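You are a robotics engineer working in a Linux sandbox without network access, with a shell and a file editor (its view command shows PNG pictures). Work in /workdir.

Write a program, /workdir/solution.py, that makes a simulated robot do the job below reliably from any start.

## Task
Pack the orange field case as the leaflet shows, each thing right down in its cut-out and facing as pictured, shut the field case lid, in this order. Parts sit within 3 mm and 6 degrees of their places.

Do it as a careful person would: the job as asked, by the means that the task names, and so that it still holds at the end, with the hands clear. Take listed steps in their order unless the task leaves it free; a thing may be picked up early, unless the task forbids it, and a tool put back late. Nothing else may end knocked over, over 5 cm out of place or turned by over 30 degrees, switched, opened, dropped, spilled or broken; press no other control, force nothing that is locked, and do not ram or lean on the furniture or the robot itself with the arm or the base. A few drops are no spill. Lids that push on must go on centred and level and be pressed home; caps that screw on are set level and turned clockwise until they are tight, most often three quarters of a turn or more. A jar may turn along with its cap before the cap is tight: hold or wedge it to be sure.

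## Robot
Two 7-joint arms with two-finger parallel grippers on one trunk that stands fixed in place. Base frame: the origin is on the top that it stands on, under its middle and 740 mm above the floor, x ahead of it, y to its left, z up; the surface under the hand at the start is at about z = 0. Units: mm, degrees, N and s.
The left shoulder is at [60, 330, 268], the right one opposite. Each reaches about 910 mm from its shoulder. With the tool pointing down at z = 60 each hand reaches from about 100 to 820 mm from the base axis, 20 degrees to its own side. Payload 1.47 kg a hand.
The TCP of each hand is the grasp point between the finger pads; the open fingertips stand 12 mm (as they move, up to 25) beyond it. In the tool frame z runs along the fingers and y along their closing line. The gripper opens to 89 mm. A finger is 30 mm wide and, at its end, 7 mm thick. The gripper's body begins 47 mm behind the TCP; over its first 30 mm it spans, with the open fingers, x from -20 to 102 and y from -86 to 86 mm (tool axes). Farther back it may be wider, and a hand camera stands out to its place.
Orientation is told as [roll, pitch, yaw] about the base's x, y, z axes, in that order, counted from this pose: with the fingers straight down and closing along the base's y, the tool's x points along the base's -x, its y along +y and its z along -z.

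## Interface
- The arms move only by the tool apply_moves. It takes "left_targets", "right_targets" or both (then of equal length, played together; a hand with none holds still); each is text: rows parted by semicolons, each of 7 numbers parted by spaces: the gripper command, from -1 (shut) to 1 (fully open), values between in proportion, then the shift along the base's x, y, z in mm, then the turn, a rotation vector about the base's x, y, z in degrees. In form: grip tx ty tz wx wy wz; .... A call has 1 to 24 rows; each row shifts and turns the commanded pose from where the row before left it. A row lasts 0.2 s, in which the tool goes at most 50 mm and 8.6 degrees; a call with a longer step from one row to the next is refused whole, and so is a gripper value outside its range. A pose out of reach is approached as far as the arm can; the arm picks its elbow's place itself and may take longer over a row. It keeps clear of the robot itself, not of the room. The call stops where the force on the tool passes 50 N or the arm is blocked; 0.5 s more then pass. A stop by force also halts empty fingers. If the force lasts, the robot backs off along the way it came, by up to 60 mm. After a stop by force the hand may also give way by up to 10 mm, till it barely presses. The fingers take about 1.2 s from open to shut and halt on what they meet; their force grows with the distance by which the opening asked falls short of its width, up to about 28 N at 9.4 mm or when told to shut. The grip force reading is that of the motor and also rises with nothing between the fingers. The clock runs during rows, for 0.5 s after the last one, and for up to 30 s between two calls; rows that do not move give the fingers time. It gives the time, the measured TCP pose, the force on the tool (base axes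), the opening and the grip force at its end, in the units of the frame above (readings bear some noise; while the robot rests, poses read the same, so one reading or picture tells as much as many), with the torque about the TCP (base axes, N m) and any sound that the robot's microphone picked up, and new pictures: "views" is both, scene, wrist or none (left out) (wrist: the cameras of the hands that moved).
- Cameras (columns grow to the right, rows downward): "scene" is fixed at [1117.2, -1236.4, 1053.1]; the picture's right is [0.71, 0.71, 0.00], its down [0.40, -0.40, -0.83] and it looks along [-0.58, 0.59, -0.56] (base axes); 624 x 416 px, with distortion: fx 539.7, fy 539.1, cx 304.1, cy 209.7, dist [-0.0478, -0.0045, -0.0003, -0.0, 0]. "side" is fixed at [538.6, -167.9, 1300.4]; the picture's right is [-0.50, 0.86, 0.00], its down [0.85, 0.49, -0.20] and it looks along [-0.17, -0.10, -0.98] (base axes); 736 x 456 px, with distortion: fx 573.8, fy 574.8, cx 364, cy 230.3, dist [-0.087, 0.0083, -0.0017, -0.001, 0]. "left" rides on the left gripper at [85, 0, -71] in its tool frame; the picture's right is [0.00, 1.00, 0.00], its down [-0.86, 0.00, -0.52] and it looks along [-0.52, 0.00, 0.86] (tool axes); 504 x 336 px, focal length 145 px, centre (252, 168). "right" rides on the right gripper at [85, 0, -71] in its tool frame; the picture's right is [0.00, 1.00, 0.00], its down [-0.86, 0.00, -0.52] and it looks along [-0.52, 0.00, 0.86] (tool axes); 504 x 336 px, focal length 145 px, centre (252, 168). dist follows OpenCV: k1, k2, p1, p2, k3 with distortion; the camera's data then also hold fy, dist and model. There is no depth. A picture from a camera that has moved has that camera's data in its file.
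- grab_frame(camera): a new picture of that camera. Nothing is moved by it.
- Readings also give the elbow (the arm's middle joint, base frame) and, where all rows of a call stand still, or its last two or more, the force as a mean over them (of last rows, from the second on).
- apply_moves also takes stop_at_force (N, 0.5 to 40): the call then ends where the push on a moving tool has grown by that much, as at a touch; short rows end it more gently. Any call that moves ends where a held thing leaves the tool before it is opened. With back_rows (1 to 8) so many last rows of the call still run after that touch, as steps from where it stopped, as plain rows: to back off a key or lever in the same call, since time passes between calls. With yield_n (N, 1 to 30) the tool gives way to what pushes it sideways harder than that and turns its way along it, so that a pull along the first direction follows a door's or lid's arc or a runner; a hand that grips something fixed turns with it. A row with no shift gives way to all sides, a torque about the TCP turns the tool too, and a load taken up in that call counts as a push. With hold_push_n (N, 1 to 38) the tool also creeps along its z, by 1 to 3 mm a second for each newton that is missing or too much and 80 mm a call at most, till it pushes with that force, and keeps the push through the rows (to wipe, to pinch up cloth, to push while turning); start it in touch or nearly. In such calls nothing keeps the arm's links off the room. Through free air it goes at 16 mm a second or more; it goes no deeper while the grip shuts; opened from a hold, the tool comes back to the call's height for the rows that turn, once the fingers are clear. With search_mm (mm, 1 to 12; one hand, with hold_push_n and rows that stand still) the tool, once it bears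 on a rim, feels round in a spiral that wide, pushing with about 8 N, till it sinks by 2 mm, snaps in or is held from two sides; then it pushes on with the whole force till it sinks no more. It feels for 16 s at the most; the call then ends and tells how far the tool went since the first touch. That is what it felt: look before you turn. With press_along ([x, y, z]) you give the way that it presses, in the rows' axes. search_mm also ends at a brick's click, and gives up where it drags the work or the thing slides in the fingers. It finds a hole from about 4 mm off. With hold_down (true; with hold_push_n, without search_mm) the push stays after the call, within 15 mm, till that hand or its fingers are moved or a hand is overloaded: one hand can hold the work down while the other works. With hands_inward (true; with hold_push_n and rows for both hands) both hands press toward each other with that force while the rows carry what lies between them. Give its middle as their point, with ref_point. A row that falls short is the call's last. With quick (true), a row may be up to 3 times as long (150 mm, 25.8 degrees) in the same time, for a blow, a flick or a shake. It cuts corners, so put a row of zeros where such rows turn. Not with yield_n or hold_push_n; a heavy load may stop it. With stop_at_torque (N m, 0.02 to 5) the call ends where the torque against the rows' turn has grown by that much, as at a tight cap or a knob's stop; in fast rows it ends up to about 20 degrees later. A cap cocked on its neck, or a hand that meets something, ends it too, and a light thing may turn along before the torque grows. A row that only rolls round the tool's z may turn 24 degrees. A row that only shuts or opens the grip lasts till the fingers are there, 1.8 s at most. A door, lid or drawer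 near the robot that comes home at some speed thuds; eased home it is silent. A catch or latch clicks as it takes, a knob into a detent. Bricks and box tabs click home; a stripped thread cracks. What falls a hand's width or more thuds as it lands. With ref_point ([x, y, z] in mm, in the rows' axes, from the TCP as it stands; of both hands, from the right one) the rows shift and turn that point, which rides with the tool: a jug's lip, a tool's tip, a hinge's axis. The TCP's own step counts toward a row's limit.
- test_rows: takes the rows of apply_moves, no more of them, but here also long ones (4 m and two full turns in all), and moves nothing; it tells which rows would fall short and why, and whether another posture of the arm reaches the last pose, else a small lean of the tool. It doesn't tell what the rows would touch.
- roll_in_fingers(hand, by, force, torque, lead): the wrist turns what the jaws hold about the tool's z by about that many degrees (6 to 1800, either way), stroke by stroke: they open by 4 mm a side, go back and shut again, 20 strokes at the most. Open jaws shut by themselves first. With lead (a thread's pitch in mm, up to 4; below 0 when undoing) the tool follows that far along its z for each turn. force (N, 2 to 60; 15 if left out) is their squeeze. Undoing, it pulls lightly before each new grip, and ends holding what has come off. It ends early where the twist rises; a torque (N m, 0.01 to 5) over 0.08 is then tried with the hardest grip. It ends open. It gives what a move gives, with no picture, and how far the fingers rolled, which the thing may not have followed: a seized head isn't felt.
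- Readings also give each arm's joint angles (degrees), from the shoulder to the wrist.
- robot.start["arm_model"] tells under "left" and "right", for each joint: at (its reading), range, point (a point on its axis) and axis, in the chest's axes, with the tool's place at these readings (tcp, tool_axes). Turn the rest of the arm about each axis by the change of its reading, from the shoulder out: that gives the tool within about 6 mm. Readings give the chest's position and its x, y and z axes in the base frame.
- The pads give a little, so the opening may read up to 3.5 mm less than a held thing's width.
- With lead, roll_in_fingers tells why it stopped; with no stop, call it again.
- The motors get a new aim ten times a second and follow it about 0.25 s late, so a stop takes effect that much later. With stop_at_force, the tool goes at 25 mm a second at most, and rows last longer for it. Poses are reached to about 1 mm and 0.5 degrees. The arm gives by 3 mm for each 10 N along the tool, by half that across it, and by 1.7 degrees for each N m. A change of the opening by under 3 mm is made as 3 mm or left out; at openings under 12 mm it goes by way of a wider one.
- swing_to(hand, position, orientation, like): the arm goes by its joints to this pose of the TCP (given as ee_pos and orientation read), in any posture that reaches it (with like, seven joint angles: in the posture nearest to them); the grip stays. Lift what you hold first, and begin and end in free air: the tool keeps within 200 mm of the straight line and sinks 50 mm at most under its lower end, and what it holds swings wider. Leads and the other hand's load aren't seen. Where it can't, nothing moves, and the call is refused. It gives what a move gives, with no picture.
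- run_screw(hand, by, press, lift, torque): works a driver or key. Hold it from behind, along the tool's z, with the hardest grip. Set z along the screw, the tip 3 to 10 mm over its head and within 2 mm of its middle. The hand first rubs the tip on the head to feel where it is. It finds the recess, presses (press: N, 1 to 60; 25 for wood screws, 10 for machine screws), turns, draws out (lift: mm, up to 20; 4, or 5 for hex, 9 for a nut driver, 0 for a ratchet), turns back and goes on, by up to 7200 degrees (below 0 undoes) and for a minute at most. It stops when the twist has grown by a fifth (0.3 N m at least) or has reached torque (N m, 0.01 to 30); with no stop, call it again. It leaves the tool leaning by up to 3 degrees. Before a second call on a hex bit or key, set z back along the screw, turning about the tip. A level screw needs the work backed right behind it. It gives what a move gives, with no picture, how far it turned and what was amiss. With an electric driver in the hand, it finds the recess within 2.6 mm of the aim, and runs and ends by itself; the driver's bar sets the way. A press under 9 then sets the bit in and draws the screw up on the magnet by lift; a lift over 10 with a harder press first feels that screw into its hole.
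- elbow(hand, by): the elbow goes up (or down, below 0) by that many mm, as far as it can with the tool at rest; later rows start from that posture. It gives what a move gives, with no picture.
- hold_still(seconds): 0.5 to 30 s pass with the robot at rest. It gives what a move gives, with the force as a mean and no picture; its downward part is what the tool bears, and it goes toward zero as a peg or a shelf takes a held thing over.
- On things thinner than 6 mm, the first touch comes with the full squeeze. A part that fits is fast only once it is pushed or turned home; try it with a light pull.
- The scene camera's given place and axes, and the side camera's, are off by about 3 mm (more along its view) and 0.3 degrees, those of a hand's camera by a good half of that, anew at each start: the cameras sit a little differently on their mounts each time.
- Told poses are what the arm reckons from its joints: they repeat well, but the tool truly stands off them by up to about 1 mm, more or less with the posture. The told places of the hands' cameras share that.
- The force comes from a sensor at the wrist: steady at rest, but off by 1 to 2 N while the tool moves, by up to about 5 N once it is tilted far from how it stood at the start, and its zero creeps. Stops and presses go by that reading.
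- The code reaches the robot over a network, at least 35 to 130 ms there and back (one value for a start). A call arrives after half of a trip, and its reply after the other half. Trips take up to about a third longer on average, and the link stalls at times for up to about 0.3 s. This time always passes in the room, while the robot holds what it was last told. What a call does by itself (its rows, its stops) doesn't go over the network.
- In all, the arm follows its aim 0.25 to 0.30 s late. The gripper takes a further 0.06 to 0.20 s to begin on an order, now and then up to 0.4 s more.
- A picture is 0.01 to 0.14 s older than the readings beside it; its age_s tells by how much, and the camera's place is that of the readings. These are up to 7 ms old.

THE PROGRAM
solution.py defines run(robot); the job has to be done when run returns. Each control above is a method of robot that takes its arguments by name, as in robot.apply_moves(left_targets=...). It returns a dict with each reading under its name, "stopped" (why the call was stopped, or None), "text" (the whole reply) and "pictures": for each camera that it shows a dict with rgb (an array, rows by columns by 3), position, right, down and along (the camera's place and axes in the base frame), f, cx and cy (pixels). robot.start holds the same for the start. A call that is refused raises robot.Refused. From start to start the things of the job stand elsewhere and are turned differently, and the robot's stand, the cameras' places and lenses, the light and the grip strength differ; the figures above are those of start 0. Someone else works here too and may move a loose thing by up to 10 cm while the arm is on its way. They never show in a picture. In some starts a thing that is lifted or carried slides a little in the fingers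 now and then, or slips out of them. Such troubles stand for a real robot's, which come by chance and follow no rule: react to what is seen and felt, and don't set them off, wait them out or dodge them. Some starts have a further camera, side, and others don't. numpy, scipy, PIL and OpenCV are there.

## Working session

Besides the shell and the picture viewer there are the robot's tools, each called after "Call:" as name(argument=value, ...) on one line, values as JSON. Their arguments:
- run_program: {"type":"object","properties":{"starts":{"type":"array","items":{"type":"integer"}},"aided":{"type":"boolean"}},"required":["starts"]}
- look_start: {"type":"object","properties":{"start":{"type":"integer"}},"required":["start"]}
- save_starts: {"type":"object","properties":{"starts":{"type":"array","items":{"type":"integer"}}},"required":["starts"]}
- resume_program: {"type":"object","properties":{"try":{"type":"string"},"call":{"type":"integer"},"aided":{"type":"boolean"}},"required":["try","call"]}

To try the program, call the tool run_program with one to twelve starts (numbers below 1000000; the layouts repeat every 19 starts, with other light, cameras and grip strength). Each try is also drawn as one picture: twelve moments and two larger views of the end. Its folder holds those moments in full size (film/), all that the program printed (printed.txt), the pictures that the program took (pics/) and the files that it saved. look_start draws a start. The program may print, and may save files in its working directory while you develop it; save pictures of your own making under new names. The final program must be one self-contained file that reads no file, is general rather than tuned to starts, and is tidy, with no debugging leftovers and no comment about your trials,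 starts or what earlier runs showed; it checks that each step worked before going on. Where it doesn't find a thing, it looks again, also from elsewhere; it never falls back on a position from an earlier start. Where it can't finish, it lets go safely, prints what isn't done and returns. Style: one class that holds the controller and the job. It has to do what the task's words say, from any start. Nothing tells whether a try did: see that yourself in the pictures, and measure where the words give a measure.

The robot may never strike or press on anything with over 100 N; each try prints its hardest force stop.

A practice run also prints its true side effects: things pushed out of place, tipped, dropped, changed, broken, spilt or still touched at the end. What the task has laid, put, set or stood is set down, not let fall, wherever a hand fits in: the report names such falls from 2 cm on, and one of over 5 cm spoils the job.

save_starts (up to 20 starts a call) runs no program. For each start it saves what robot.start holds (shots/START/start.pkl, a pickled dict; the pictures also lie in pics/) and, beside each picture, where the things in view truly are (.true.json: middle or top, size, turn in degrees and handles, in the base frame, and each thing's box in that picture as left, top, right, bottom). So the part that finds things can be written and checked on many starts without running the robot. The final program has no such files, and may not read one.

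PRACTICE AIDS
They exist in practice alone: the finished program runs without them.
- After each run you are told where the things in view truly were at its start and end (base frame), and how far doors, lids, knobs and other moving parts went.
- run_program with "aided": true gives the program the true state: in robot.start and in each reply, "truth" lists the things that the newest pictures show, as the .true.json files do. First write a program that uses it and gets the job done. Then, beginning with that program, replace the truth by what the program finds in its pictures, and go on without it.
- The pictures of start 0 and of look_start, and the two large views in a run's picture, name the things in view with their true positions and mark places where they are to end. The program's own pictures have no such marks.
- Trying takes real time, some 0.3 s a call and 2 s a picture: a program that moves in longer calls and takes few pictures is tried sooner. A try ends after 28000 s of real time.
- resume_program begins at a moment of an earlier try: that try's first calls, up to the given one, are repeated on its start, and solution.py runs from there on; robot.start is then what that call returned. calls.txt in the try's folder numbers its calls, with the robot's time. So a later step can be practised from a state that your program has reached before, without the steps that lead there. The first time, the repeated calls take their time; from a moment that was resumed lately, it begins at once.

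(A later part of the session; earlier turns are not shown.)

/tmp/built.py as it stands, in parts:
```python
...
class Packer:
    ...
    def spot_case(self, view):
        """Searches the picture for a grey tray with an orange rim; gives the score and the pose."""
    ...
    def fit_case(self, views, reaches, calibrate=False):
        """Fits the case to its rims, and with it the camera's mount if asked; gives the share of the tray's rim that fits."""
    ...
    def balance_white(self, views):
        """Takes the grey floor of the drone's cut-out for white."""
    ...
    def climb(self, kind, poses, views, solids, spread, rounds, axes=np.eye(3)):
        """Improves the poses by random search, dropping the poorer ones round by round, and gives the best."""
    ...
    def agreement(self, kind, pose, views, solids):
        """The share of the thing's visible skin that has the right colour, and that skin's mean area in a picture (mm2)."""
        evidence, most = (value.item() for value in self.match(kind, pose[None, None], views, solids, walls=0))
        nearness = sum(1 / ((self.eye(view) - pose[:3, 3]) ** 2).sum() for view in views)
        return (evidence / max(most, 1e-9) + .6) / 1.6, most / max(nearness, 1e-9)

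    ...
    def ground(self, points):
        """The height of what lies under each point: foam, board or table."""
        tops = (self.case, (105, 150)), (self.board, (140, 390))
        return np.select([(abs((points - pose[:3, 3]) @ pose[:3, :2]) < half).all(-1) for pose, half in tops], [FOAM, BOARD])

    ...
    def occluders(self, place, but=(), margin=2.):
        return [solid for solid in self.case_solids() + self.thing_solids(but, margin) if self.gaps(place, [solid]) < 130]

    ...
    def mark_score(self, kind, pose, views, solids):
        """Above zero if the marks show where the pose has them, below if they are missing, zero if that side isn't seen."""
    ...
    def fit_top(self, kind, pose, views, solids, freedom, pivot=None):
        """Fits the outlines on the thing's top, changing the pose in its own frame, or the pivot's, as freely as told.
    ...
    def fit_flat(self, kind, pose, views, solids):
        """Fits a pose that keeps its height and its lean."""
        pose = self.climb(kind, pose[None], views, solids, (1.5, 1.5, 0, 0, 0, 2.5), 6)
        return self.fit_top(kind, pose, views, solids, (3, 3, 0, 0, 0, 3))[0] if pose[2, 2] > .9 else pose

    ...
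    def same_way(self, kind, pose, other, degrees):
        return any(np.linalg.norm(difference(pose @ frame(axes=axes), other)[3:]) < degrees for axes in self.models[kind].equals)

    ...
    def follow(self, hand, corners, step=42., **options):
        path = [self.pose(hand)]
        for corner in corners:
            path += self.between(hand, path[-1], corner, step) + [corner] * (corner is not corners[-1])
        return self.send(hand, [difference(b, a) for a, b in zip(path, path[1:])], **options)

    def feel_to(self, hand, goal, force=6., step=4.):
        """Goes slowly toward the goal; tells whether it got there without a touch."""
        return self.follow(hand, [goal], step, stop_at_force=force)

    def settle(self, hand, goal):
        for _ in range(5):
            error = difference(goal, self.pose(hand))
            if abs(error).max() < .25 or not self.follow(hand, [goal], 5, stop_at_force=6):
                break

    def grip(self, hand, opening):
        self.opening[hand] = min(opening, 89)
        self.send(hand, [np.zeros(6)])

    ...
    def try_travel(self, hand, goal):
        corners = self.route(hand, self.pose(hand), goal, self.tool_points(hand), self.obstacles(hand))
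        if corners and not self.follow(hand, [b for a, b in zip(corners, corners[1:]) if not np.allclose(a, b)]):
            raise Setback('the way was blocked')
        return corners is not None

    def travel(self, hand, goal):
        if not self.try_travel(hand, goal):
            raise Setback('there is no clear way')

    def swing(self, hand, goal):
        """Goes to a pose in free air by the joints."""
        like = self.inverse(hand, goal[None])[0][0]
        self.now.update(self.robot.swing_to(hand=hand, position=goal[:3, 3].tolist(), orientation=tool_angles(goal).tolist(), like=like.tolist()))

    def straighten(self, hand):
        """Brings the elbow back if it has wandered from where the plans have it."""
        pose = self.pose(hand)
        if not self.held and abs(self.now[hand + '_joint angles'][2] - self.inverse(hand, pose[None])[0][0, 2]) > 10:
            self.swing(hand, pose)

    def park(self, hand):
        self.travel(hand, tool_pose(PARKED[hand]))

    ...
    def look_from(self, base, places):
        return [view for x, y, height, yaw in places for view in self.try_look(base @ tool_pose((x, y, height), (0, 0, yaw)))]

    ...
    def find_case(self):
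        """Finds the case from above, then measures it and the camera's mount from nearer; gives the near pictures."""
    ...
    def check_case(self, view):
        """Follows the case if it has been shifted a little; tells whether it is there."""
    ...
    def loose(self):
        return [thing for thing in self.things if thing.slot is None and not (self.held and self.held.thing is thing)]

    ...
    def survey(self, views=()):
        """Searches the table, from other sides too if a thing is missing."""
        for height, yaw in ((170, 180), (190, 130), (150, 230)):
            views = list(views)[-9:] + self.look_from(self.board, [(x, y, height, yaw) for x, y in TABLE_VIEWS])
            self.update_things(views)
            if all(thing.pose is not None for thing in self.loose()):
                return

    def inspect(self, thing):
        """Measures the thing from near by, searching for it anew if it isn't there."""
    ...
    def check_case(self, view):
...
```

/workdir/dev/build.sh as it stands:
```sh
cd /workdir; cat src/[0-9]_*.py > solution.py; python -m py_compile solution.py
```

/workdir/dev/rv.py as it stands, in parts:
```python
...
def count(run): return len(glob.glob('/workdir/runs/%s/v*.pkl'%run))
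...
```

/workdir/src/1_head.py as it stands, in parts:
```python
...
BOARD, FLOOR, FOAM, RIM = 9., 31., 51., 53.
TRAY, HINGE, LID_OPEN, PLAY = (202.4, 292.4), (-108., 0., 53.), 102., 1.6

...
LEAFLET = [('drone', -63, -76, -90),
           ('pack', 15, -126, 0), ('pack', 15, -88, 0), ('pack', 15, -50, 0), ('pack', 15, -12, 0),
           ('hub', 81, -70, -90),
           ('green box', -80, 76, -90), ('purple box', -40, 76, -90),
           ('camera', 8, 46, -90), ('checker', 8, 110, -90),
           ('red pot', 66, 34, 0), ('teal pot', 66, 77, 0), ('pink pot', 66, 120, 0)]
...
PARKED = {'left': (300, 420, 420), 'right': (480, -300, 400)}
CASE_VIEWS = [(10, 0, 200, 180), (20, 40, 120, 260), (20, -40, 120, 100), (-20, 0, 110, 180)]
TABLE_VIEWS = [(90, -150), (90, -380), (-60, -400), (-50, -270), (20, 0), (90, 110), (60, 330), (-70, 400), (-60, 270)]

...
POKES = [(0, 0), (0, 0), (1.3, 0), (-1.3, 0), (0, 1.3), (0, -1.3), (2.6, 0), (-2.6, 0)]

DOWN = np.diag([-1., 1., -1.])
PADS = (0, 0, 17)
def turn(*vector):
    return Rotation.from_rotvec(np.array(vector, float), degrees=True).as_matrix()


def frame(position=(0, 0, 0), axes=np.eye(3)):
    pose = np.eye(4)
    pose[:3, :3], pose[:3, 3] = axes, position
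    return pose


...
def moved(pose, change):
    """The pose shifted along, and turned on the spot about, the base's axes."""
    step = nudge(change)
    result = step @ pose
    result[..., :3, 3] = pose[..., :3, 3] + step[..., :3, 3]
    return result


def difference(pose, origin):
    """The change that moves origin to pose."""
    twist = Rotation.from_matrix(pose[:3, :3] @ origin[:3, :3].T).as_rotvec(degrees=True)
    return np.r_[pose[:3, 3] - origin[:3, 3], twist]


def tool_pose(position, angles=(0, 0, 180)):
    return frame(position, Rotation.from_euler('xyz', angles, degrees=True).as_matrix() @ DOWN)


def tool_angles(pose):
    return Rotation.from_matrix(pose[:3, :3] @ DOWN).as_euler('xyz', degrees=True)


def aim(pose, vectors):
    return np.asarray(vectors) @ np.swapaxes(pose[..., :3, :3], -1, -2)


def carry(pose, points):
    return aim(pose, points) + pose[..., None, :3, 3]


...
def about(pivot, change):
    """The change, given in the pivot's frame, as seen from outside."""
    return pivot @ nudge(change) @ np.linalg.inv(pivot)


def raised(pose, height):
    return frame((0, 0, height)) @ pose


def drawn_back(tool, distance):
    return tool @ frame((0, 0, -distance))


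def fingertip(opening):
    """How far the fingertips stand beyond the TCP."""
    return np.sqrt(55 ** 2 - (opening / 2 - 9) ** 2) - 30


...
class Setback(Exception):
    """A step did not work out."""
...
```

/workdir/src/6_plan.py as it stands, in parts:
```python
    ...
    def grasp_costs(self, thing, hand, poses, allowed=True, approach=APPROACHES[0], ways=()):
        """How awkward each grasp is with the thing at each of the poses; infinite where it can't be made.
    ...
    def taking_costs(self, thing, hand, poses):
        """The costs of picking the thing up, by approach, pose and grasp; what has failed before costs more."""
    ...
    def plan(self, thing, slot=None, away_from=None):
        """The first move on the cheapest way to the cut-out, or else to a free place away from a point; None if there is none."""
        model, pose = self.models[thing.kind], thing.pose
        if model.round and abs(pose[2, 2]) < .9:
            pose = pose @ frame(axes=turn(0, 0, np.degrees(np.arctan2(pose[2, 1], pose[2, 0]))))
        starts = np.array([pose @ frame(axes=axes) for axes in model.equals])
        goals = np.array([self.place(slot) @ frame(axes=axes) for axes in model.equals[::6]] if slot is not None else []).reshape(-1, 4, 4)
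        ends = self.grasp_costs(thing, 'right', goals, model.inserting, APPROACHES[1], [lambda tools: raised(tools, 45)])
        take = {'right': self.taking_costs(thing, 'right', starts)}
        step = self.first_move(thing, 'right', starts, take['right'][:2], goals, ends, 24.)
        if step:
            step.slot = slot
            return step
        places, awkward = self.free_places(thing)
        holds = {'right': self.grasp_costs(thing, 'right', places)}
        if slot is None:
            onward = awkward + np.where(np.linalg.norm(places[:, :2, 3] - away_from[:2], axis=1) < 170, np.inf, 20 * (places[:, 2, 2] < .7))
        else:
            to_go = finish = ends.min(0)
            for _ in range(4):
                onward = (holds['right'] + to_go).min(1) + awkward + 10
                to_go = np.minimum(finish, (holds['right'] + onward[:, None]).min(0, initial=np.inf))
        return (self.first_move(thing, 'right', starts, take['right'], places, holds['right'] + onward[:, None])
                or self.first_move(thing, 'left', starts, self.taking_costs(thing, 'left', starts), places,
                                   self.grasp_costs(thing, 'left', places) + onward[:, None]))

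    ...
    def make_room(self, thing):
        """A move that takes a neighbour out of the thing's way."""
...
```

```bash
cd /workdir/src; python - <<'E'
s=open('6_plan.py').read()
s=s.replace("take = {'right': self.taking_costs(thing, 'right', starts)}","take = self.taking_costs(thing, 'right', starts)").replace("holds = {'right': self.grasp_costs(thing, 'right', places)}","holds = self.grasp_costs(thing, 'right', places)").replace("take['right']","take").replace("holds['right']","holds")
open('6_plan.py','w').write(s)
E
cat > 7_job.py <<'E'
    # ---- Handling

    def lose_hold(self):
        """Reckons with the thing lying under the hand."""
        held, self.held = self.held, None
        if held:
            held.thing.pose = self.pose(held.hand) @ held.pose
            held.thing.pose[2, 3] = self.ground(held.thing.pose[:3, 3]) + self.height(held.thing.kind, held.thing.pose)
        raise Setback('the fingers lost their hold')

    def still_there(self, thing):
        views, solids = [self.look()], self.occluders(thing.pose[:3, 3], [thing])
        pose = self.fit_flat(thing.kind, thing.pose, views, solids)
        share, area = self.agreement(thing.kind, pose, views, solids)
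        self.log_there(thing, pose, share, area)
        return area < 150 or share > .5 and np.linalg.norm((pose - thing.pose)[:3, 3]) < 4.5

    def pick(self, step):
        thing, hand, tool = step.thing, step.hand, step.tool
        thing.pose = step.start
        thing.tried.append((hand, step.start @ step.grasp))
        self.grip(hand, step.width + step.spare)
        self.travel(hand, drawn_back(tool, 45))
        if hand == 'right' and not self.still_there(thing):
            raise Setback('the %s is no longer where it was' % thing.kind)
        self.settle(hand, drawn_back(tool, 45))
        if not (self.feel_to(hand, drawn_back(tool, 20)) and self.feel_to(hand, tool)):
            raise Setback('the fingers met something on their way to the %s' % thing.kind)
        self.settle(hand, tool)
        self.grip(hand, 0)
        if abs(self.now[hand + '_gripper_width'] - step.width + 1) > 4:
            self.grip(hand, step.width + step.spare)
            raise Setback('the fingers did not close on the %s as they should' % thing.kind)
        slack = np.linalg.inv(self.pose(hand)) @ tool
        pitch = np.degrees(np.arctan2(slack[0, 2], slack[2, 2]))
        self.held = Record(thing=thing, hand=hand, origin=thing.pose, width=step.width,
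                           pose=frame(slack[:3, 3] * (1, 0, 1), turn(0, pitch, 0)) @ np.linalg.inv(step.grasp))
        if step.slot is not None:
            view = self.look()
            pose, share = self.fit_held(view, self.held.pose, (3, 0, 0, 0, 0, 0))
            self.log_hold('grip', view, pose, share)
            self.held.pose = pose if share > .4 else self.held.pose
        if not self.follow(hand, [raised(self.pose(hand), 45)], 15, stop_at_force=10):
            raise Setback('the %s does not come free' % thing.kind)

    def fit_held(self, view, pose, freedom):
        """Fits the held thing's top; poses and freedoms are in the tool's frame, and the pads keep it centred and square."""
        fitted, share = self.fit_top(self.held.thing.kind, view.tool @ pose, [view], [], freedom, view.tool @ frame(PADS))
        return np.linalg.inv(view.tool) @ fitted, share

    def check_hold(self, view):
        """Follows the held thing if it has slid down or swivelled in the fingers."""
        held, kind = self.held, self.held.thing.kind
        pose, share = self.fit_held(view, held.pose, (3, 0, 0, 0, 0, 0))
        self.log_hold('hover', view, pose, share)
        if share > .55 and abs(pose[0, 3] - held.pose[0, 3]) < .8:
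            held.pose = (pose + held.pose) / 2
            return
        guesses = np.array([about(frame(PADS), (0, 0, down, 0, pitch, 0)) @ held.pose for down in (0, 3, 6, 9) for pitch in (0, -8, 8)])
        rough = np.linalg.inv(view.tool) @ self.climb(kind, view.tool @ guesses, [view], [], (0, 0, 2, 0, 3, 0), 8, view.tool[:3, :3])
        held.pose, share = max((self.fit_held(view, guess, (.1, 0, 3, 0, 1, 0)) for guess in (rough, *guesses[::3])), key=lambda fit: fit[1])
        self.log_hold('slid', view, held.pose, share)

    def tool_for(self, pose, height):
        """Where the tool has to be for the held thing to be that high above the pose."""
        return raised(pose, height) @ np.linalg.inv(self.held.pose)

    def let_go(self, spare):
        held, self.held = self.held, None
        held.thing.pose = self.pose(held.hand) @ held.pose
        self.grip(held.hand, held.width + spare)
        self.follow(held.hand, [drawn_back(self.pose(held.hand), 45)], 15)

    def set_down(self, pose):
        hand = self.held.hand
        self.travel(hand, self.tool_for(pose, 45))
        if self.feel_to(hand, self.tool_for(pose, 12), 4.):
            self.feel_to(hand, self.tool_for(pose, -8), 4., 1.5)
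        self.let_go(10)

    def lower(self, goal):
        """Lowers the held thing till it bears on something; gives its height above the goal."""
        depth = FOAM - FLOOR
        for height in (depth + 8, depth + 5.5, depth + 3):
            self.feel_to('right', self.tool_for(goal, height), 4., 3.)
            self.log_aim(goal, height)
        for force in (4., 6.):
            self.feel_to('right', self.tool_for(goal, -6), force, 1.5)
            height = (self.pose() @ self.held.pose - goal)[2, 3]
            if height < 1.5 or height > depth - 3:
                break
        self.log_aim(goal, -1)
        return height

    def insert(self, slot, goal):
        """Puts the held thing into its cut-out; where it meets the rim, it is lifted and tried a little to one side."""
        held, depth = self.held, FOAM - FLOOR
        way = np.linalg.inv(self.place(slot)) @ goal
        self.travel('right', self.tool_for(goal, 45))
        for poke in POKES:
            self.feel_to('right', self.tool_for(goal, depth + 13), 4.)
            view = self.look()
            self.check_hold(view)
            if not self.check_case(view):
                raise Setback('the case is no longer where it was')
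            goal = self.place(slot) @ way
            height = self.lower(moved(goal, np.r_[aim(view.tool, (*poke, 0)), 0, 0, 0]))
            if height < depth - 8:
                self.let_go(6)
                return
            if abs(height - depth) > 1.5:
                held.pose = self.fit_held(view, frame((0, 0, height - depth)) @ held.pose, (3, 0, 0, 0, 0, 0))[0]
                self.log_hold('rim', view, held.pose, 0)
        raise Setback('the %s does not go into its cut-out' % held.thing.kind)

    def sits(self, kind, pose, slot):
        place = self.place(slot)
        return np.linalg.norm((pose - place)[:3, 3]) < 2.2 and self.same_way(kind, pose, place, 9 if self.models[kind].round else 4)

    def seen_seated(self, thing, slot, views):
        """Whether the pictures show the thing down in its cut-out, the right way round."""
        kind, place = thing.kind, self.place(slot)
        solids = self.occluders(place[:3, 3], [thing], 0.)
        pose, share = self.fit_top(kind, place, views, solids, (3, 3, 0, 0, 0, 3))
        marks = max(self.mark_score(kind, pose @ frame(axes=axes), views, solids) for axes in self.models[kind].equals)
        self.log_seat(kind, pose, place, share, marks, self.agreement(kind, pose, views, solids)[0])
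        return share > .45 and marks > .1 and self.sits(kind, pose, slot) and self.agreement(kind, pose, views, solids)[0] > .5

    def transfer(self, step):
        if step.hand == 'left':
            self.park('right')
        self.pick(step)
        if step.slot is None:
            self.set_down(step.goal)
        else:
            self.insert(step.slot, step.goal)
        step.thing.tried = []
        if step.hand == 'left':
            self.park('left')

    def free_hands(self):
        """Sets down what is held, where it came from if that can be, and takes the hands up."""
        for back in (True, False):
            try:
                if self.held and back:
                    self.set_down(self.held.origin)
                elif self.held:
                    self.feel_to(self.held.hand, raised(self.pose(self.held.hand), -self.pose(self.held.hand)[2, 3]), 4., 2.)
                    self.let_go(10)
            except Setback as setback:
                print('While letting go,', setback)
        for hand in ('right', 'left'):
            if self.pose(hand)[2, 3] < 100:
                self.feel_to(hand, raised(drawn_back(self.pose(hand), 20), 30), 15.)

    # ---- The job

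    def regain_view(self):
        """Makes sure of the case's place after a setback."""
        self.grip('right', 89)
        self.try_travel('left', tool_pose(PARKED['left']))
        if not any(self.check_case(view) for view in self.look_from(self.case, CASE_VIEWS[:1])):
            self.find_case()
        for thing in self.things:
            if thing.slot is not None:
                thing.pose = self.place(thing.slot)

    def pack(self, slot):
        """Brings a thing into this cut-out, by way of new grasps if need be."""
        kind, place, upset = LEAFLET[slot][0], self.place(slot)[:3, 3], False
        for _ in range(14):
            thing = min((thing for thing in self.loose() if thing.kind == kind),
                        key=lambda thing: -1 if thing.pose is None else np.linalg.norm(thing.pose[:3, 3] - place))
            try:
                if upset:
                    self.regain_view()
                self.grip('right', 89)
                self.inspect(thing)
                seated, upset = self.sits(kind, thing.pose, slot), False
                if not seated:
                    step = self.plan(thing, slot) or self.make_room(thing)
                    self.log_step(step)
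                    self.transfer(step)
                    seated = step.slot is not None and self.seen_seated(thing, slot, [self.look()])
                if seated:
                    thing.slot, thing.pose = slot, self.place(slot)
                    return
            except (Setback, self.robot.Refused) as setback:
                print('Trying again, as', setback)
                self.free_hands()
                upset = True
        raise Setback('the %s could not be packed' % kind)

    def pack_all(self):
        """Fills the cut-outs in the leaflet's order, then looks them all over and mends what isn't right."""
        for _ in range(3):
            for slot in range(len(LEAFLET)):
                if all(thing.slot != slot for thing in self.things):
                    self.pack(slot)
            self.grip('right', 89)
            views = self.look_from(self.case, PACKED_VIEWS)
            self.fit_case(views, (2.5, 1.5))
            for thing in self.things:
                if not self.seen_seated(thing, thing.slot, views):
                    thing.slot = None
            if not self.loose():
                return
        raise Setback('not everything sits in its cut-out')

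    def tab_pose(self, angle, lean, deep, forward):
        """The tool's pose on the lid's tab; deep and forward tell where on the pads the tab lies."""
        tab = carry(frame(HINGE, turn(0, -angle, 0)), [(225.5, 0, 16)])[0]
        return self.case @ tool_pose(tab, (0, -lean, 180)) @ frame((15 - forward, 0, deep - fingertip(TAB)))

    def swing_lid(self, angles, hold):
        """Takes the tab and carries it along its arc, giving way to what pulls along the lid or its hinge."""
        idle, give = np.array(self.now['right_ft_force']), np.zeros(6)
        self.grip('right', 0)
        if abs(self.now['right_gripper_width'] - TAB) > 5:
            raise Setback("the fingers did not close on the lid's tab")
        for angle in angles:
            goal = moved(self.tab_pose(angle, *hold), give)
            if not (self.follow('right', [goal], 12) if angle > 4 else self.feel_to('right', goal, 20., 2.)):
                break
            across = self.case[:3, :3] @ turn(0, -angle, 0)[:, 2]
            force = self.now['right_ft_force'] - idle
            give[:3] += .15 * (force - across * (force @ across))
            self.log_lid(angle, force, give)

    def lower_lid(self):
        """Pulls the open lid upright by its tab, shifts the grip and takes the lid down."""
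        self.grip('right', TAB + 24)
        self.travel('right', drawn_back(self.tab_pose(LID_OPEN, *TAB_HIGH), 40))
        self.straighten('right')
        if not self.feel_to('right', self.tab_pose(LID_OPEN, *TAB_HIGH), 4.):
            raise Setback("the fingers met something on their way to the lid's tab")
        self.settle('right', self.tab_pose(LID_OPEN, *TAB_HIGH))
        self.swing_lid((96, 90, 84), TAB_HIGH)
        self.grip('right', TAB + 22)
        self.follow('right', [self.tab_pose(84, *TAB_LOW)], 12)
        self.swing_lid([*range(78, 0, -6), -1.5], TAB_LOW)

    def press_lid(self):
        """Takes the tab of a lid that is down, and presses it home."""
        self.follow('right', [raised(self.tab_pose(0, *TAB_LOW), 120)])
        self.feel_to('right', self.tab_pose(1, *TAB_LOW), 4.)
        self.swing_lid([-4], TAB_LOW)

    def latched(self):
        """Whether the lid, held by its tab, is down and stays so under a light pull."""
        self.log_lid('end', self.now['right_ft_force'], self.now['heard'])
        self.grip('right', TAB + 10)
        self.grip('right', 0)
        down = abs(difference(self.pose(), self.tab_pose(0, *TAB_LOW))[:3]).max() < 14 and abs(self.now['right_gripper_width'] - TAB) < 5
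        return down and not self.feel_to('right', raised(self.pose(), 7), 4., 1.)

    def shut_lid(self):
        is_open = True
        for _ in range(4):
            try:
                self.lower_lid() if is_open else self.press_lid()
                if self.latched():
                    return
            except (Setback, self.robot.Refused) as setback:
                print('Trying again, as', setback)
            finally:
                self.log_lid('pull', self.pose()[:3, 3], self.now['heard'])
                self.grip('right', TAB + 24)
                self.follow('right', [drawn_back(self.pose(), 60)], 20)
            self.follow('right', [raised(self.pose(), 400 - self.pose()[2, 3]), tool_pose(PARKED['right'])])
            is_open = self.spot_case(self.look())[0] > .7
            if is_open:
                self.regain_view()
        raise Setback('the lid is not latched')

    def run(self):
        try:
            self.swing('left', tool_pose(PARKED['left']))
            views = self.find_case()
            self.board = self.case
            self.balance_white(views)
            self.survey(views)
            self.pack_all()
            self.shut_lid()
            print('The case is packed and its lid is latched.')
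        except (Setback, self.robot.Refused) as setback:
            self.free_hands()
            missing = [kind for slot, (kind, *_) in enumerate(LEAFLET) if all(thing.slot != slot for thing in self.things)]
            print('Stopped, as %s. Not done: %s.' % (setback, ', '.join(['packing the ' + kind for kind in missing] + ['shutting the lid'])))
E
python - <<'E'
def sub(f,a,b):
    s=open(f).read(); assert s.count(a)==1,(f,a,s.count(a)); open(f,'w').write(s.replace(a,b))
sub('1_head.py',"TRAY, HINGE, LID_OPEN, PLAY = (202.4, 292.4), (-108., 0., 53.), 102., 1.6","TRAY, HINGE, LID_OPEN, TAB, PLAY = (202.4, 292.4), (-108., 0., 53.), 102., 48., 1.6")
sub('1_head.py',"DOWN = np.diag","""# Holds on the lid's tab, while the lid leans back and from there on: the tool's lean, and where on the pads the tab lies.
TAB_HIGH, TAB_LOW = (20, 5, 15), (12, 7, 7)

DOWN = np.diag""")
sub('1_head.py',"TABLE_VIEWS =","PACKED_VIEWS = [(20, -70, 130, 180), (20, 70, 130, 180), (-10, -40, 130, 100), (-10, 40, 130, 260)]\nTABLE_VIEWS =")
E
cat > 8_debug.py <<'E'

    def say(self, *a):
        with open('log.txt', 'a') as f:
            print('%4.0f' % self.now['time'], *[np.round(np.array(x, float), 2).tolist() if isinstance(x, (np.ndarray, float, np.floating)) else x for x in a], file=f)

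    def true(self, kind, near):
        word = {'green box': 'green prop', 'purple box': 'purple', 'red pot': 'red filter', 'teal pot': 'teal', 'pink pot': 'pink'}.get(kind, kind)
        T = [t for t in self.now.get('truth') or [] if word in t['name'] and 'size' in t]
        if not T: return ''
        t = min(T, key=lambda t: np.linalg.norm(np.array(t['centre']) - near))
        return 'TRUE-EST %s y%s T%s' % (np.round(np.array(t['centre']) - near, 1).tolist(), t['yaw'], t.get('tilt'))

    def keep(self, view, tag):
        import pickle
        self.n = getattr(self, 'n', 0) + 1
        d = {k: v for k, v in vars(view).items() if k not in ('shares', 'evidence', 'free')}; d['rgb'] = view.rgb.astype(np.uint8); d['kind'] = None
        pickle.dump(dict(view=d, tag=tag, time=self.now['time'], case=self.case, board=self.board, mount=self.mount, white=self.white, truth=self.now.get('truth'), things=[dict(vars(t)) for t in self.things],
                         held=self.held and {k: (v.kind if k == 'thing' else v) for k, v in vars(self.held).items()}, now={k: v for k, v in self.now.items() if k not in ('pictures', 'text')}), open('v%03d.pkl' % self.n, 'wb'))

    def log_hold(self, tag, view, pose, share):
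        self.say(' ', tag, difference(pose, self.held.pose)[[0, 2, 4]], 'at', np.r_[pose[[0, 2], 3], np.degrees(np.arcsin(pose[0, 2]))], share, 'w', self.now['right_gripper_width'], self.true(self.held.thing.kind, (view.tool @ pose)[:3, 3]), 'v', self.n)

    def log_there(self, thing, pose, share, area):
        self.say('  there', (pose - thing.pose)[:3, 3], share, round(area), self.true(thing.kind, thing.pose[:3, 3]), 'v', self.n)

    def log_case(self, share, before):
        self.say('  case', difference(self.case, before)[[0, 1, 5]], share)

    def log_aim(self, goal, height):
        self.say('  aim' if height > 0 else '  low', difference(self.pose() @ self.held.pose, goal), *(() if height > 0 else ('J', np.round(self.now['right_joint angles']).astype(int).tolist())))

    def log_seat(self, kind, pose, place, share, marks, agree):
        self.say('  seat', kind, difference(pose, place)[[0, 1, 5]], share, marks, agree, 'v', self.n)

    def log_step(self, step):
        self.say('STEP', step.thing.kind, step.hand, 'w', step.width, step.spare, 'from', (step.start - self.board)[:3, 3].round(), step.start[2, :3], tool_angles(step.tool).round(), 'to',
                 step.slot if step.slot is not None else ((step.goal - self.board)[:3, 3].round().tolist(), step.goal[2, :3].round().tolist()), tool_angles(step.goal @ step.grasp).round(), np.array(self.dbg_m, float), 'v', self.n)

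    def log_lid(self, angle, force, give):
        self.say('  lid', angle, force, give if not isinstance(give, np.ndarray) else give[:3])

    _look, _measure, _send, _search, _free_hands = look, measure, send, search, free_hands

    def free_hands(self):
        import sys
        self.say('SETBACK', sys.exc_info()[1], 'v', self.n)
        self._free_hands()

    def look(self):
        import sys
        view = self._look(); f = sys._getframe(1); self.keep(view, (f.f_back if f.f_code.co_name == 'try_look' else f).f_code.co_name); return view

    def measure(self, thing, views):
        r = self._measure(thing, views); self.dbg_m = self.dbg
        if not all(r) and hasattr(self, 'n'): self.say('  measure', thing.kind, [bool(x) for x in r], np.array(self.dbg, float), 'v', self.n)
        return r

    def search(self, kind, views, around, radius):
        r = self._search(kind, views, around, radius)
        if hasattr(self, 'n') and (r is None or any(t.slot is not None for t in self.things) or radius < 600): self.say('  search', kind, None if r is None else (r - self.board)[:3, 3].round(), 'v', self.n)
        return r

    def send(self, hand, rows, **options):
        r = self._send(hand, rows, **options)
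        if not r and 'as much as was asked' not in self.now['stopped']: self.say('  STOP', self.now['stopped'][:150], self.pose(hand)[:3, 3].round(), np.round(self.now[hand + '_joint angles']))
        if self.now['heard']: self.say('  HEARD', self.now['heard'])
        return r
E
sh ../dev/build.sh; cd ..; python -m pyflakes solution.py 2>&1 | head
```

```text
python3.13: No module named pyflakes
```

Call:
run_program(starts=[1,2,3,5,7,12,13,17], aided=true)

```text
start 1: the program ran to its end; ended at 1132 s after 788 calls; force stops 0; side effects: none; picture: runs/016_start1/film.png
truly, at the start (base frame, mm): folded travel drone middle [318.0, -654.0, 27.0], turned 106.0 degrees; spare flight pack middle [425.0, -605.0, 27.0], turned 90.0 degrees; spare flight pack middle [425.0, -553.0, 27.0], turned 90.0 degrees; spare flight pack middle [425.0, -501.0, 27.0], turned 90.0 degrees; spare flight pack middle [488.0, -462.0, 27.0], turned -4.0 degrees; green propeller box middle [371.0, -46.0, 28.0], turned -8.0 degrees; purple propeller box middle [428.0, 5.0, 28.0], turned -10.0 degrees; white action camera middle [559.0, 174.0, 14.0], turned -27.0 degrees; yellow cell checker middle [449.0, 107.0, 27.0], turned -31.0 degrees; red filter pot middle [579.0, -71.0, 14.0], turned 90.0 degrees; teal filter pot middle [377.0, 113.0, 28.0], turned -103.0 degrees; pink filter pot middle [497.0, -57.0, 28.0], turned -9.0 degrees; silver charging hub middle [584.0, -631.0, 11.0], turned -84.0 degrees; field case lid middle [268.0, -250.0, 156.0], turned to 102.0 degrees (shut 0.0, open 102.0); orange field case middle [432.0, -250.0, 31.0], turned 90.0 degrees; green kit board middle [420.0, -250.0, 5.0], turned 90.0 degrees
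truly, at the end (base frame, mm): folded travel drone middle [358.0, -326.0, 50.0], turned 90.0 degrees; spare flight pack middle [435.0, -262.0, 49.0], turned 91.0 degrees; spare flight pack middle [435.0, -300.0, 49.0], turned 91.0 degrees; spare flight pack middle [435.0, -338.0, 49.0], turned 91.0 degrees; spare flight pack middle [436.0, -376.0, 49.0], turned 91.0 degrees; green propeller box middle [339.0, -175.0, 50.0], turned 90.0 degrees; purple propeller box middle [380.0, -174.0, 50.0], turned 90.0 degrees; white action camera middle [428.0, -204.0, 52.0], turned 90.0 degrees; yellow cell checker middle [427.0, -141.0, 49.0], turned 90.0 degrees; red filter pot middle [485.0, -215.0, 50.0], turned -91.0 degrees; teal filter pot middle [485.0, -172.0, 50.0], turned -52.0 degrees; pink filter pot middle [485.0, -130.0, 50.0], turned -1.0 degrees; silver charging hub middle [500.0, -320.0, 49.0], turned 91.0 degrees; field case lid middle [422.0, -250.0, 75.0], turned to -0.0 degrees (shut 0.0, open 102.0); orange field case middle [432.0, -250.0, 31.0], turned 90.0 degrees; green kit board middle [420.0, -250.0, 5.0], turned 90.0 degrees
truly, parts that move: field case lid turns from 0 (shut) to 102 (open) degrees: 102 at the start, -0 to 102 on the way, -0 at the end
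Trying again, as the camera does not go into its cut-out
The case is packed and its lid is latched.

start 2: the program ran to its end; ended at 945 s after 677 calls; force stops 0; side effects: none; picture: runs/016_start2/film.png
truly, at the start (base frame, mm): folded travel drone middle [325.0, -525.0, 28.0], turned 90.0 degrees; spare flight pack middle [425.0, -605.0, 27.0], turned 90.0 degrees; spare flight pack middle [425.0, -553.0, 27.0], turned 90.0 degrees; spare flight pack middle [425.0, -501.0, 27.0], turned 90.0 degrees; spare flight pack middle [425.0, -449.0, 27.0], turned 90.0 degrees; green propeller box middle [315.0, 15.0, 28.0], turned 90.0 degrees; purple propeller box middle [370.0, 15.0, 28.0], turned 90.0 degrees; white action camera middle [494.0, -51.0, 30.0], turned 161.0 degrees; yellow cell checker middle [455.0, 82.0, 27.0], turned -8.0 degrees; red filter pot middle [417.0, -44.0, 28.0], turned 150.0 degrees; teal filter pot middle [244.0, 104.0, 14.0], turned -90.0 degrees; pink filter pot middle [531.0, 124.0, 28.0], turned 50.0 degrees; silver charging hub middle [587.0, -505.0, 11.0], turned -87.0 degrees; field case lid middle [268.0, -250.0, 156.0], turned to 102.0 degrees (shut 0.0, open 102.0); orange field case middle [432.0, -250.0, 31.0], turned 90.0 degrees; green kit board middle [420.0, -250.0, 5.0], turned 90.0 degrees
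truly, at the end (base frame, mm): folded travel drone middle [356.0, -326.0, 50.0], turned 90.0 degrees; spare flight pack middle [434.0, -262.0, 49.0], turned 90.0 degrees; spare flight pack middle [434.0, -299.0, 49.0], turned 90.0 degrees; spare flight pack middle [435.0, -338.0, 49.0], turned 91.0 degrees; spare flight pack middle [435.0, -376.0, 49.0], turned 90.0 degrees; green propeller box middle [339.0, -173.0, 50.0], turned 90.0 degrees; purple propeller box middle [379.0, -173.0, 50.0], turned 90.0 degrees; white action camera middle [426.0, -204.0, 52.0], turned 90.0 degrees; yellow cell checker middle [427.0, -139.0, 49.0], turned 90.0 degrees; red filter pot middle [486.0, -214.0, 50.0], turned 86.0 degrees; teal filter pot middle [484.0, -172.0, 50.0], turned -51.0 degrees; pink filter pot middle [484.0, -129.0, 50.0], turned 96.0 degrees; silver charging hub middle [500.0, -319.0, 49.0], turned -89.0 degrees; field case lid middle [421.0, -249.0, 75.0], turned to -0.0 degrees (shut 0.0, open 102.0); orange field case middle [431.0, -249.0, 31.0], turned 90.0 degrees; green kit board middle [420.0, -250.0, 5.0], turned 90.0 degrees
truly, parts that move: field case lid turns from 0 (shut) to 102 (open) degrees: 102 at the start, -0 to 102 on the way, -0 at the end
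The case is packed and its lid is latched.

start 3: the program ran to its end; ended at 1083 s after 738 calls; force stops 0; side effects: none; picture: runs/016_start3/film.png
truly, at the start (base frame, mm): folded travel drone middle [325.0, -525.0, 28.0], turned 90.0 degrees; spare flight pack middle [425.0, -605.0, 27.0], turned 90.0 degrees; spare flight pack middle [425.0, -553.0, 27.0], turned 90.0 degrees; spare flight pack middle [425.0, -501.0, 27.0], turned 90.0 degrees; spare flight pack middle [425.0, -449.0, 27.0], turned 90.0 degrees; green propeller box middle [315.0, 15.0, 28.0], turned 90.0 degrees; purple propeller box middle [385.0, 47.0, 28.0], turned -101.0 degrees; white action camera middle [577.0, 37.0, 26.0], turned -154.0 degrees; yellow cell checker middle [456.0, 91.0, 27.0], turned 16.0 degrees; red filter pot middle [377.0, 139.0, 28.0], turned 120.0 degrees; teal filter pot middle [430.0, -52.0, 28.0], turned 104.0 degrees; pink filter pot middle [506.0, 170.0, 14.0], turned -3.0 degrees; silver charging hub middle [555.0, -584.0, 27.0], turned -176.0 degrees; field case lid middle [268.0, -250.0, 156.0], turned to 102.0 degrees (shut 0.0, open 102.0); field case leaflet middle [125.0, -623.0, 133.0], turned 97.0 degrees
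truly, at the end (base frame, mm): folded travel drone middle [357.0, -326.0, 50.0], turned 91.0 degrees; spare flight pack middle [434.0, -261.0, 49.0], turned 91.0 degrees; spare flight pack middle [435.0, -299.0, 49.0], turned 91.0 degrees; spare flight pack middle [435.0, -337.0, 49.0], turned 91.0 degrees; spare flight pack middle [436.0, -375.0, 49.0], turned 91.0 degrees; green propeller box middle [337.0, -175.0, 50.0], turned 91.0 degrees; purple propeller box middle [377.0, -174.0, 50.0], turned -89.0 degrees; white action camera middle [426.0, -202.0, 52.0], turned 90.0 degrees; yellow cell checker middle [425.0, -139.0, 49.0], turned 91.0 degrees; red filter pot middle [484.0, -215.0, 50.0], turned 65.0 degrees; teal filter pot middle [483.0, -170.0, 50.0], turned 110.0 degrees; pink filter pot middle [483.0, -128.0, 50.0], turned 53.0 degrees; silver charging hub middle [500.0, -318.0, 49.0], turned 91.0 degrees; field case lid middle [421.0, -249.0, 75.0], turned to -0.0 degrees (shut 0.0, open 102.0); orange field case middle [431.0, -249.0, 31.0], turned 91.0 degrees; green kit board middle [420.0, -250.0, 5.0], turned 90.0 degrees
truly, parts that move: field case lid turns from 0 (shut) to 102 (open) degrees: 102 at the start, -0 to 102 on the way, -0 at the end
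Trying again, as the fingers lost their hold
Trying again, as the fingers lost their hold
The case is packed and its lid is latched.

start 5: the program ran to its end; ended at 1122 s after 744 calls; force stops 0; side effects: none; picture: runs/016_start5/film.png
truly, at the start (base frame, mm): folded travel drone middle [225.0, -525.0, 28.0], turned 90.0 degrees; spare flight pack middle [325.0, -605.0, 27.0], turned 90.0 degrees; spare flight pack middle [325.0, -553.0, 27.0], turned 90.0 degrees; spare flight pack middle [325.0, -501.0, 27.0], turned 90.0 degrees; spare flight pack middle [325.0, -449.0, 27.0], turned 90.0 degrees; green propeller box middle [457.0, 177.0, 11.0], turned 178.0 degrees; purple propeller box middle [273.0, 65.0, 28.0], turned -113.0 degrees; white action camera middle [276.0, -43.0, 30.0], turned -81.0 degrees; yellow cell checker middle [335.0, 60.0, 27.0], turned 90.0 degrees; red filter pot middle [485.0, 20.0, 14.0], turned 89.0 degrees; teal filter pot middle [343.0, 130.0, 28.0], turned 73.0 degrees; pink filter pot middle [388.0, 1.0, 28.0], turned 118.0 degrees; silver charging hub middle [448.0, -496.0, 27.0], turned -104.0 degrees; field case lid middle [168.0, -250.0, 156.0], turned to 102.0 degrees (shut 0.0, open 102.0)
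truly, at the end (base frame, mm): folded travel drone middle [257.0, -325.0, 50.0], turned 91.0 degrees; spare flight pack middle [334.0, -261.0, 49.0], turned 91.0 degrees; spare flight pack middle [335.0, -299.0, 49.0], turned 90.0 degrees; spare flight pack middle [335.0, -336.0, 49.0], turned 91.0 degrees; spare flight pack middle [335.0, -375.0, 49.0], turned 91.0 degrees; green propeller box middle [237.0, -174.0, 50.0], turned 91.0 degrees; purple propeller box middle [277.0, -174.0, 50.0], turned -89.0 degrees; white action camera middle [326.0, -203.0, 52.0], turned 91.0 degrees; yellow cell checker middle [325.0, -138.0, 49.0], turned 90.0 degrees; red filter pot middle [385.0, -215.0, 50.0], turned -118.0 degrees; teal filter pot middle [384.0, -171.0, 50.0], turned 111.0 degrees; pink filter pot middle [383.0, -128.0, 50.0], turned -179.0 degrees; silver charging hub middle [401.0, -318.0, 49.0], turned 91.0 degrees; field case lid middle [321.0, -249.0, 75.0], turned to -0.0 degrees (shut 0.0, open 102.0); orange field case middle [331.0, -249.0, 31.0], turned 91.0 degrees; green kit board middle [320.0, -250.0, 5.0], turned 90.0 degrees
truly, parts that move: field case lid turns from 0 (shut) to 102 (open) degrees: 102 at the start, -0 to 102 on the way, -0 at the end
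Trying again, as the way was blocked
Trying again, as the way was blocked
Trying again, as the way was blocked
Trying again, as the way was blocked
The case is packed and its lid is latched.

start 7: the program ran to its end; ended at 909 s after 556 calls; force stops 0; side effects: none; picture: runs/016_start7/film.png
truly, at the start (base frame, mm): folded travel drone middle [325.0, -525.0, 28.0], turned 90.0 degrees; spare flight pack middle [425.0, -605.0, 27.0], turned 90.0 degrees; spare flight pack middle [425.0, -553.0, 27.0], turned 90.0 degrees; spare flight pack middle [425.0, -501.0, 27.0], turned 90.0 degrees; spare flight pack middle [447.0, -447.0, 27.0], turned 53.0 degrees; green propeller box middle [365.0, -74.0, 28.0], turned 180.0 degrees; purple propeller box middle [372.0, 86.0, 28.0], turned 165.0 degrees; white action camera middle [581.0, 19.0, 25.0], turned 158.0 degrees; yellow cell checker middle [429.0, 13.0, 27.0], turned -53.0 degrees; red filter pot middle [489.0, 18.0, 28.0], turned -79.0 degrees; teal filter pot middle [515.0, 120.0, 28.0], turned 122.0 degrees; pink filter pot middle [459.0, -61.0, 28.0], turned 112.0 degrees; silver charging hub middle [578.0, -484.0, 24.0], turned 131.0 degrees; field case lid middle [268.0, -250.0, 156.0], turned to 102.0 degrees (shut 0.0, open 102.0); orange field case middle [432.0, -250.0, 31.0], turned 90.0 degrees
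truly, at the end (base frame, mm): folded travel drone middle [357.0, -327.0, 50.0], turned 90.0 degrees; spare flight pack middle [435.0, -262.0, 49.0], turned 90.0 degrees; spare flight pack middle [435.0, -300.0, 49.0], turned 90.0 degrees; spare flight pack middle [435.0, -338.0, 49.0], turned 90.0 degrees; spare flight pack middle [436.0, -376.0, 49.0], turned 90.0 degrees; green propeller box middle [365.0, -76.0, 28.0], turned -180.0 degrees; purple propeller box middle [346.0, -580.0, 28.0], turned 135.0 degrees; white action camera middle [581.0, 19.0, 25.0], turned 158.0 degrees; yellow cell checker middle [344.0, 220.0, 18.0], turned 180.0 degrees; red filter pot middle [495.0, 220.0, 19.0], turned -46.0 degrees; teal filter pot middle [515.0, 120.0, 28.0], turned 122.0 degrees; pink filter pot middle [446.0, -529.0, 28.0], turned 15.0 degrees; silver charging hub middle [501.0, -320.0, 49.0], turned 90.0 degrees; field case lid middle [268.0, -250.0, 156.0], turned to 102.0 degrees (shut 0.0, open 102.0); orange field case middle [432.0, -250.0, 31.0], turned 90.0 degrees; green kit board middle [420.0, -250.0, 5.0], turned 90.0 degrees
truly, parts that move: field case lid turns from 0 (shut) to 102 (open) degrees: 102 at the start, 102 to 102 on the way, 102 at the end
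Trying again, as the fingers met something on their way to the green box
Trying again, as the fingers met something on their way to the green box
Trying again, as the fingers met something on their way to the green box
Trying again, as the fingers met something on their way to the green box
Trying again, as the fingers did not close on the green box as they should
Trying again, as the green box can not be grasped
Trying again, as the green box can not be grasped
Trying again, as the green box can not be grasped
Trying again, as the green box can not be grasped
Trying again, as the green box can not be grasped
Stopped, as the green box could not be packed. Not done: packing the green box, packing the purple box, packing the camera, packing the checker, packing the red pot, packing the teal pot, packing the pink pot, shutting the lid.

start 12: the program ran to its end; ended at 14 s after 7 calls; force stops 0; side effects: none; picture: runs/016_start12/film.png
truly, at the start (base frame, mm): folded travel drone middle [225.0, -525.0, 28.0], turned 90.0 degrees; spare flight pack middle [309.0, -609.0, 27.0], turned 131.0 degrees; spare flight pack middle [325.0, -553.0, 27.0], turned 90.0 degrees; spare flight pack middle [303.0, -503.0, 27.0], turned 80.0 degrees; spare flight pack middle [421.0, -459.0, 27.0], turned -134.0 degrees; green propeller box middle [215.0, 15.0, 28.0], turned 90.0 degrees; purple propeller box middle [270.0, 15.0, 28.0], turned 90.0 degrees; white action camera middle [347.0, -64.0, 30.0], turned -89.0 degrees; yellow cell checker middle [351.0, 71.0, 27.0], turned -113.0 degrees; red filter pot middle [445.0, 13.0, 28.0], turned 119.0 degrees; teal filter pot middle [431.0, 114.0, 28.0], turned -101.0 degrees; pink filter pot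 middle [292.0, 136.0, 28.0], turned -4.0 degrees; silver charging hub middle [441.0, -611.0, 27.0], turned 88.0 degrees; field case lid middle [168.0, -250.0, 156.0], turned to 102.0 degrees (shut 0.0, open 102.0); orange field case middle [332.0, -250.0, 31.0], turned 90.0 degrees; green kit board middle [320.0, -250.0, 5.0], turned 90.0 degrees
truly, at the end (base frame, mm): folded travel drone middle [225.0, -525.0, 28.0], turned 90.0 degrees; spare flight pack middle [309.0, -609.0, 27.0], turned 131.0 degrees; spare flight pack middle [325.0, -553.0, 27.0], turned 90.0 degrees; spare flight pack middle [303.0, -503.0, 27.0], turned 80.0 degrees; spare flight pack middle [421.0, -459.0, 27.0], turned -134.0 degrees; green propeller box middle [215.0, 15.0, 28.0], turned 90.0 degrees; purple propeller box middle [270.0, 15.0, 28.0], turned 90.0 degrees; white action camera middle [347.0, -64.0, 30.0], turned -89.0 degrees; yellow cell checker middle [351.0, 71.0, 27.0], turned -113.0 degrees; red filter pot middle [445.0, 13.0, 28.0], turned 119.0 degrees; teal filter pot middle [431.0, 114.0, 28.0], turned -101.0 degrees; pink filter pot middle [292.0, 136.0, 28.0], turned -4.0 degrees; silver charging hub middle [441.0, -611.0, 27.0], turned 88.0 degrees; field case lid middle [168.0, -250.0, 156.0], turned to 102.0 degrees (shut 0.0, open 102.0)
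truly, parts that move: field case lid turns from 0 (shut) to 102 (open) degrees: 102 at the start, 102 to 102 on the way, 102 at the end
Stopped, as the open case is not to be seen. Not done: packing the drone, packing the pack, packing the pack, packing the pack, packing the pack, packing the hub, packing the green box, packing the purple box, packing the camera, packing the checker, packing the red pot, packing the teal pot, packing the pink pot, shutting the lid.

start 13: the program ran to its end; ended at 821 s after 560 calls; force stops 0; side effects: none; picture: runs/016_start13/film.png
truly, at the start (base frame, mm): folded travel drone middle [325.0, -525.0, 28.0], turned 90.0 degrees; spare flight pack middle [434.0, -604.0, 27.0], turned -106.0 degrees; spare flight pack middle [425.0, -553.0, 27.0], turned 90.0 degrees; spare flight pack middle [425.0, -501.0, 27.0], turned 90.0 degrees; spare flight pack middle [403.0, -451.0, 27.0], turned 95.0 degrees; green propeller box middle [312.0, -70.0, 28.0], turned -5.0 degrees; purple propeller box middle [370.0, 15.0, 28.0], turned 90.0 degrees; white action camera middle [346.0, 100.0, 30.0], turned -170.0 degrees; yellow cell checker middle [435.0, 60.0, 27.0], turned 90.0 degrees; red filter pot middle [577.0, 67.0, 19.0], turned 15.0 degrees; teal filter pot middle [535.0, 0.0, 28.0], turned -155.0 degrees; pink filter pot middle [432.0, -16.0, 28.0], turned -117.0 degrees; silver charging hub middle [573.0, -543.0, 25.0], turned -116.0 degrees; field case lid middle [268.0, -250.0, 156.0], turned to 102.0 degrees (shut 0.0, open 102.0); orange field case middle [432.0, -250.0, 31.0], turned 90.0 degrees; green kit board middle [420.0, -250.0, 5.0], turned 90.0 degrees
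truly, at the end (base frame, mm): folded travel drone middle [356.0, -325.0, 50.0], turned 91.0 degrees; spare flight pack middle [432.0, -260.0, 49.0], turned 91.0 degrees; spare flight pack middle [434.0, -298.0, 49.0], turned 92.0 degrees; spare flight pack middle [434.0, -336.0, 49.0], turned 91.0 degrees; spare flight pack middle [435.0, -373.0, 49.0], turned 91.0 degrees; green propeller box middle [336.0, -173.0, 50.0], turned 91.0 degrees; purple propeller box middle [376.0, -173.0, 50.0], turned 91.0 degrees; white action camera middle [424.0, -202.0, 52.0], turned 91.0 degrees; yellow cell checker middle [424.0, -138.0, 49.0], turned 91.0 degrees; red filter pot middle [484.0, -213.0, 50.0], turned 16.0 degrees; teal filter pot middle [482.0, -171.0, 50.0], turned -114.0 degrees; pink filter pot middle [482.0, -128.0, 50.0], turned -80.0 degrees; silver charging hub middle [500.0, -317.0, 49.0], turned -89.0 degrees; field case lid middle [420.0, -248.0, 75.0], turned to -0.0 degrees (shut 0.0, open 102.0); orange field case middle [430.0, -248.0, 31.0], turned 91.0 degrees; green kit board middle [420.0, -250.0, 5.0], turned 90.0 degrees
truly, parts that move: field case lid turns from 0 (shut) to 102 (open) degrees: 102 at the start, -0 to 102 on the way, -0 at the end
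The case is packed and its lid is latched.

start 17: the program ran to its end; ended at 968 s after 632 calls; force stops 0; side effects: none; picture: runs/016_start17/film.png
truly, at the start (base frame, mm): folded travel drone middle [275.0, -525.0, 28.0], turned 90.0 degrees; spare flight pack middle [409.0, -607.0, 27.0], turned 111.0 degrees; spare flight pack middle [375.0, -553.0, 27.0], turned 90.0 degrees; spare flight pack middle [375.0, -501.0, 27.0], turned 90.0 degrees; spare flight pack middle [505.0, -442.0, 27.0], turned 112.0 degrees; green propeller box middle [274.0, -33.0, 28.0], turned -91.0 degrees; purple propeller box middle [320.0, 15.0, 28.0], turned 90.0 degrees; white action camera middle [542.0, 8.0, 14.0], turned 109.0 degrees; yellow cell checker middle [394.0, 4.0, 27.0], turned -160.0 degrees; red filter pot middle [411.0, 135.0, 28.0], turned -144.0 degrees; teal filter pot middle [349.0, 125.0, 28.0], turned -149.0 degrees; pink filter pot middle [533.0, 114.0, 14.0], turned 88.0 degrees; silver charging hub middle [531.0, -245.0, 18.0], turned -88.0 degrees; field case lid middle [218.0, -250.0, 156.0], turned to 102.0 degrees (shut 0.0, open 102.0); orange field case middle [382.0, -250.0, 31.0], turned 90.0 degrees
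truly, at the end (base frame, mm): folded travel drone middle [307.0, -325.0, 50.0], turned 91.0 degrees; spare flight pack middle [383.0, -261.0, 49.0], turned 91.0 degrees; spare flight pack middle [384.0, -299.0, 49.0], turned 91.0 degrees; spare flight pack middle [385.0, -376.0, 49.0], turned 91.0 degrees; spare flight pack middle [385.0, -338.0, 49.0], turned 91.0 degrees; green propeller box middle [289.0, -174.0, 50.0], turned -89.0 degrees; purple propeller box middle [328.0, -173.0, 50.0], turned 91.0 degrees; white action camera middle [377.0, -203.0, 52.0], turned 90.0 degrees; yellow cell checker middle [375.0, -139.0, 49.0], turned 90.0 degrees; red filter pot middle [435.0, -215.0, 50.0], turned -169.0 degrees; teal filter pot middle [434.0, -171.0, 50.0], turned -95.0 degrees; pink filter pot middle [434.0, -129.0, 50.0], turned -170.0 degrees; silver charging hub middle [450.0, -318.0, 49.0], turned -89.0 degrees; field case lid middle [371.0, -249.0, 75.0], turned to -0.0 degrees (shut 0.0, open 102.0); orange field case middle [381.0, -249.0, 31.0], turned 91.0 degrees; green kit board middle [370.0, -250.0, 5.0], turned 90.0 degrees
truly, parts that move: field case lid turns from 0 (shut) to 102 (open) degrees: 102 at the start, 0 to 102 on the way, -0 at the end
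Trying again, as the green box is no longer where it was
The case is packed and its lid is latched.
```

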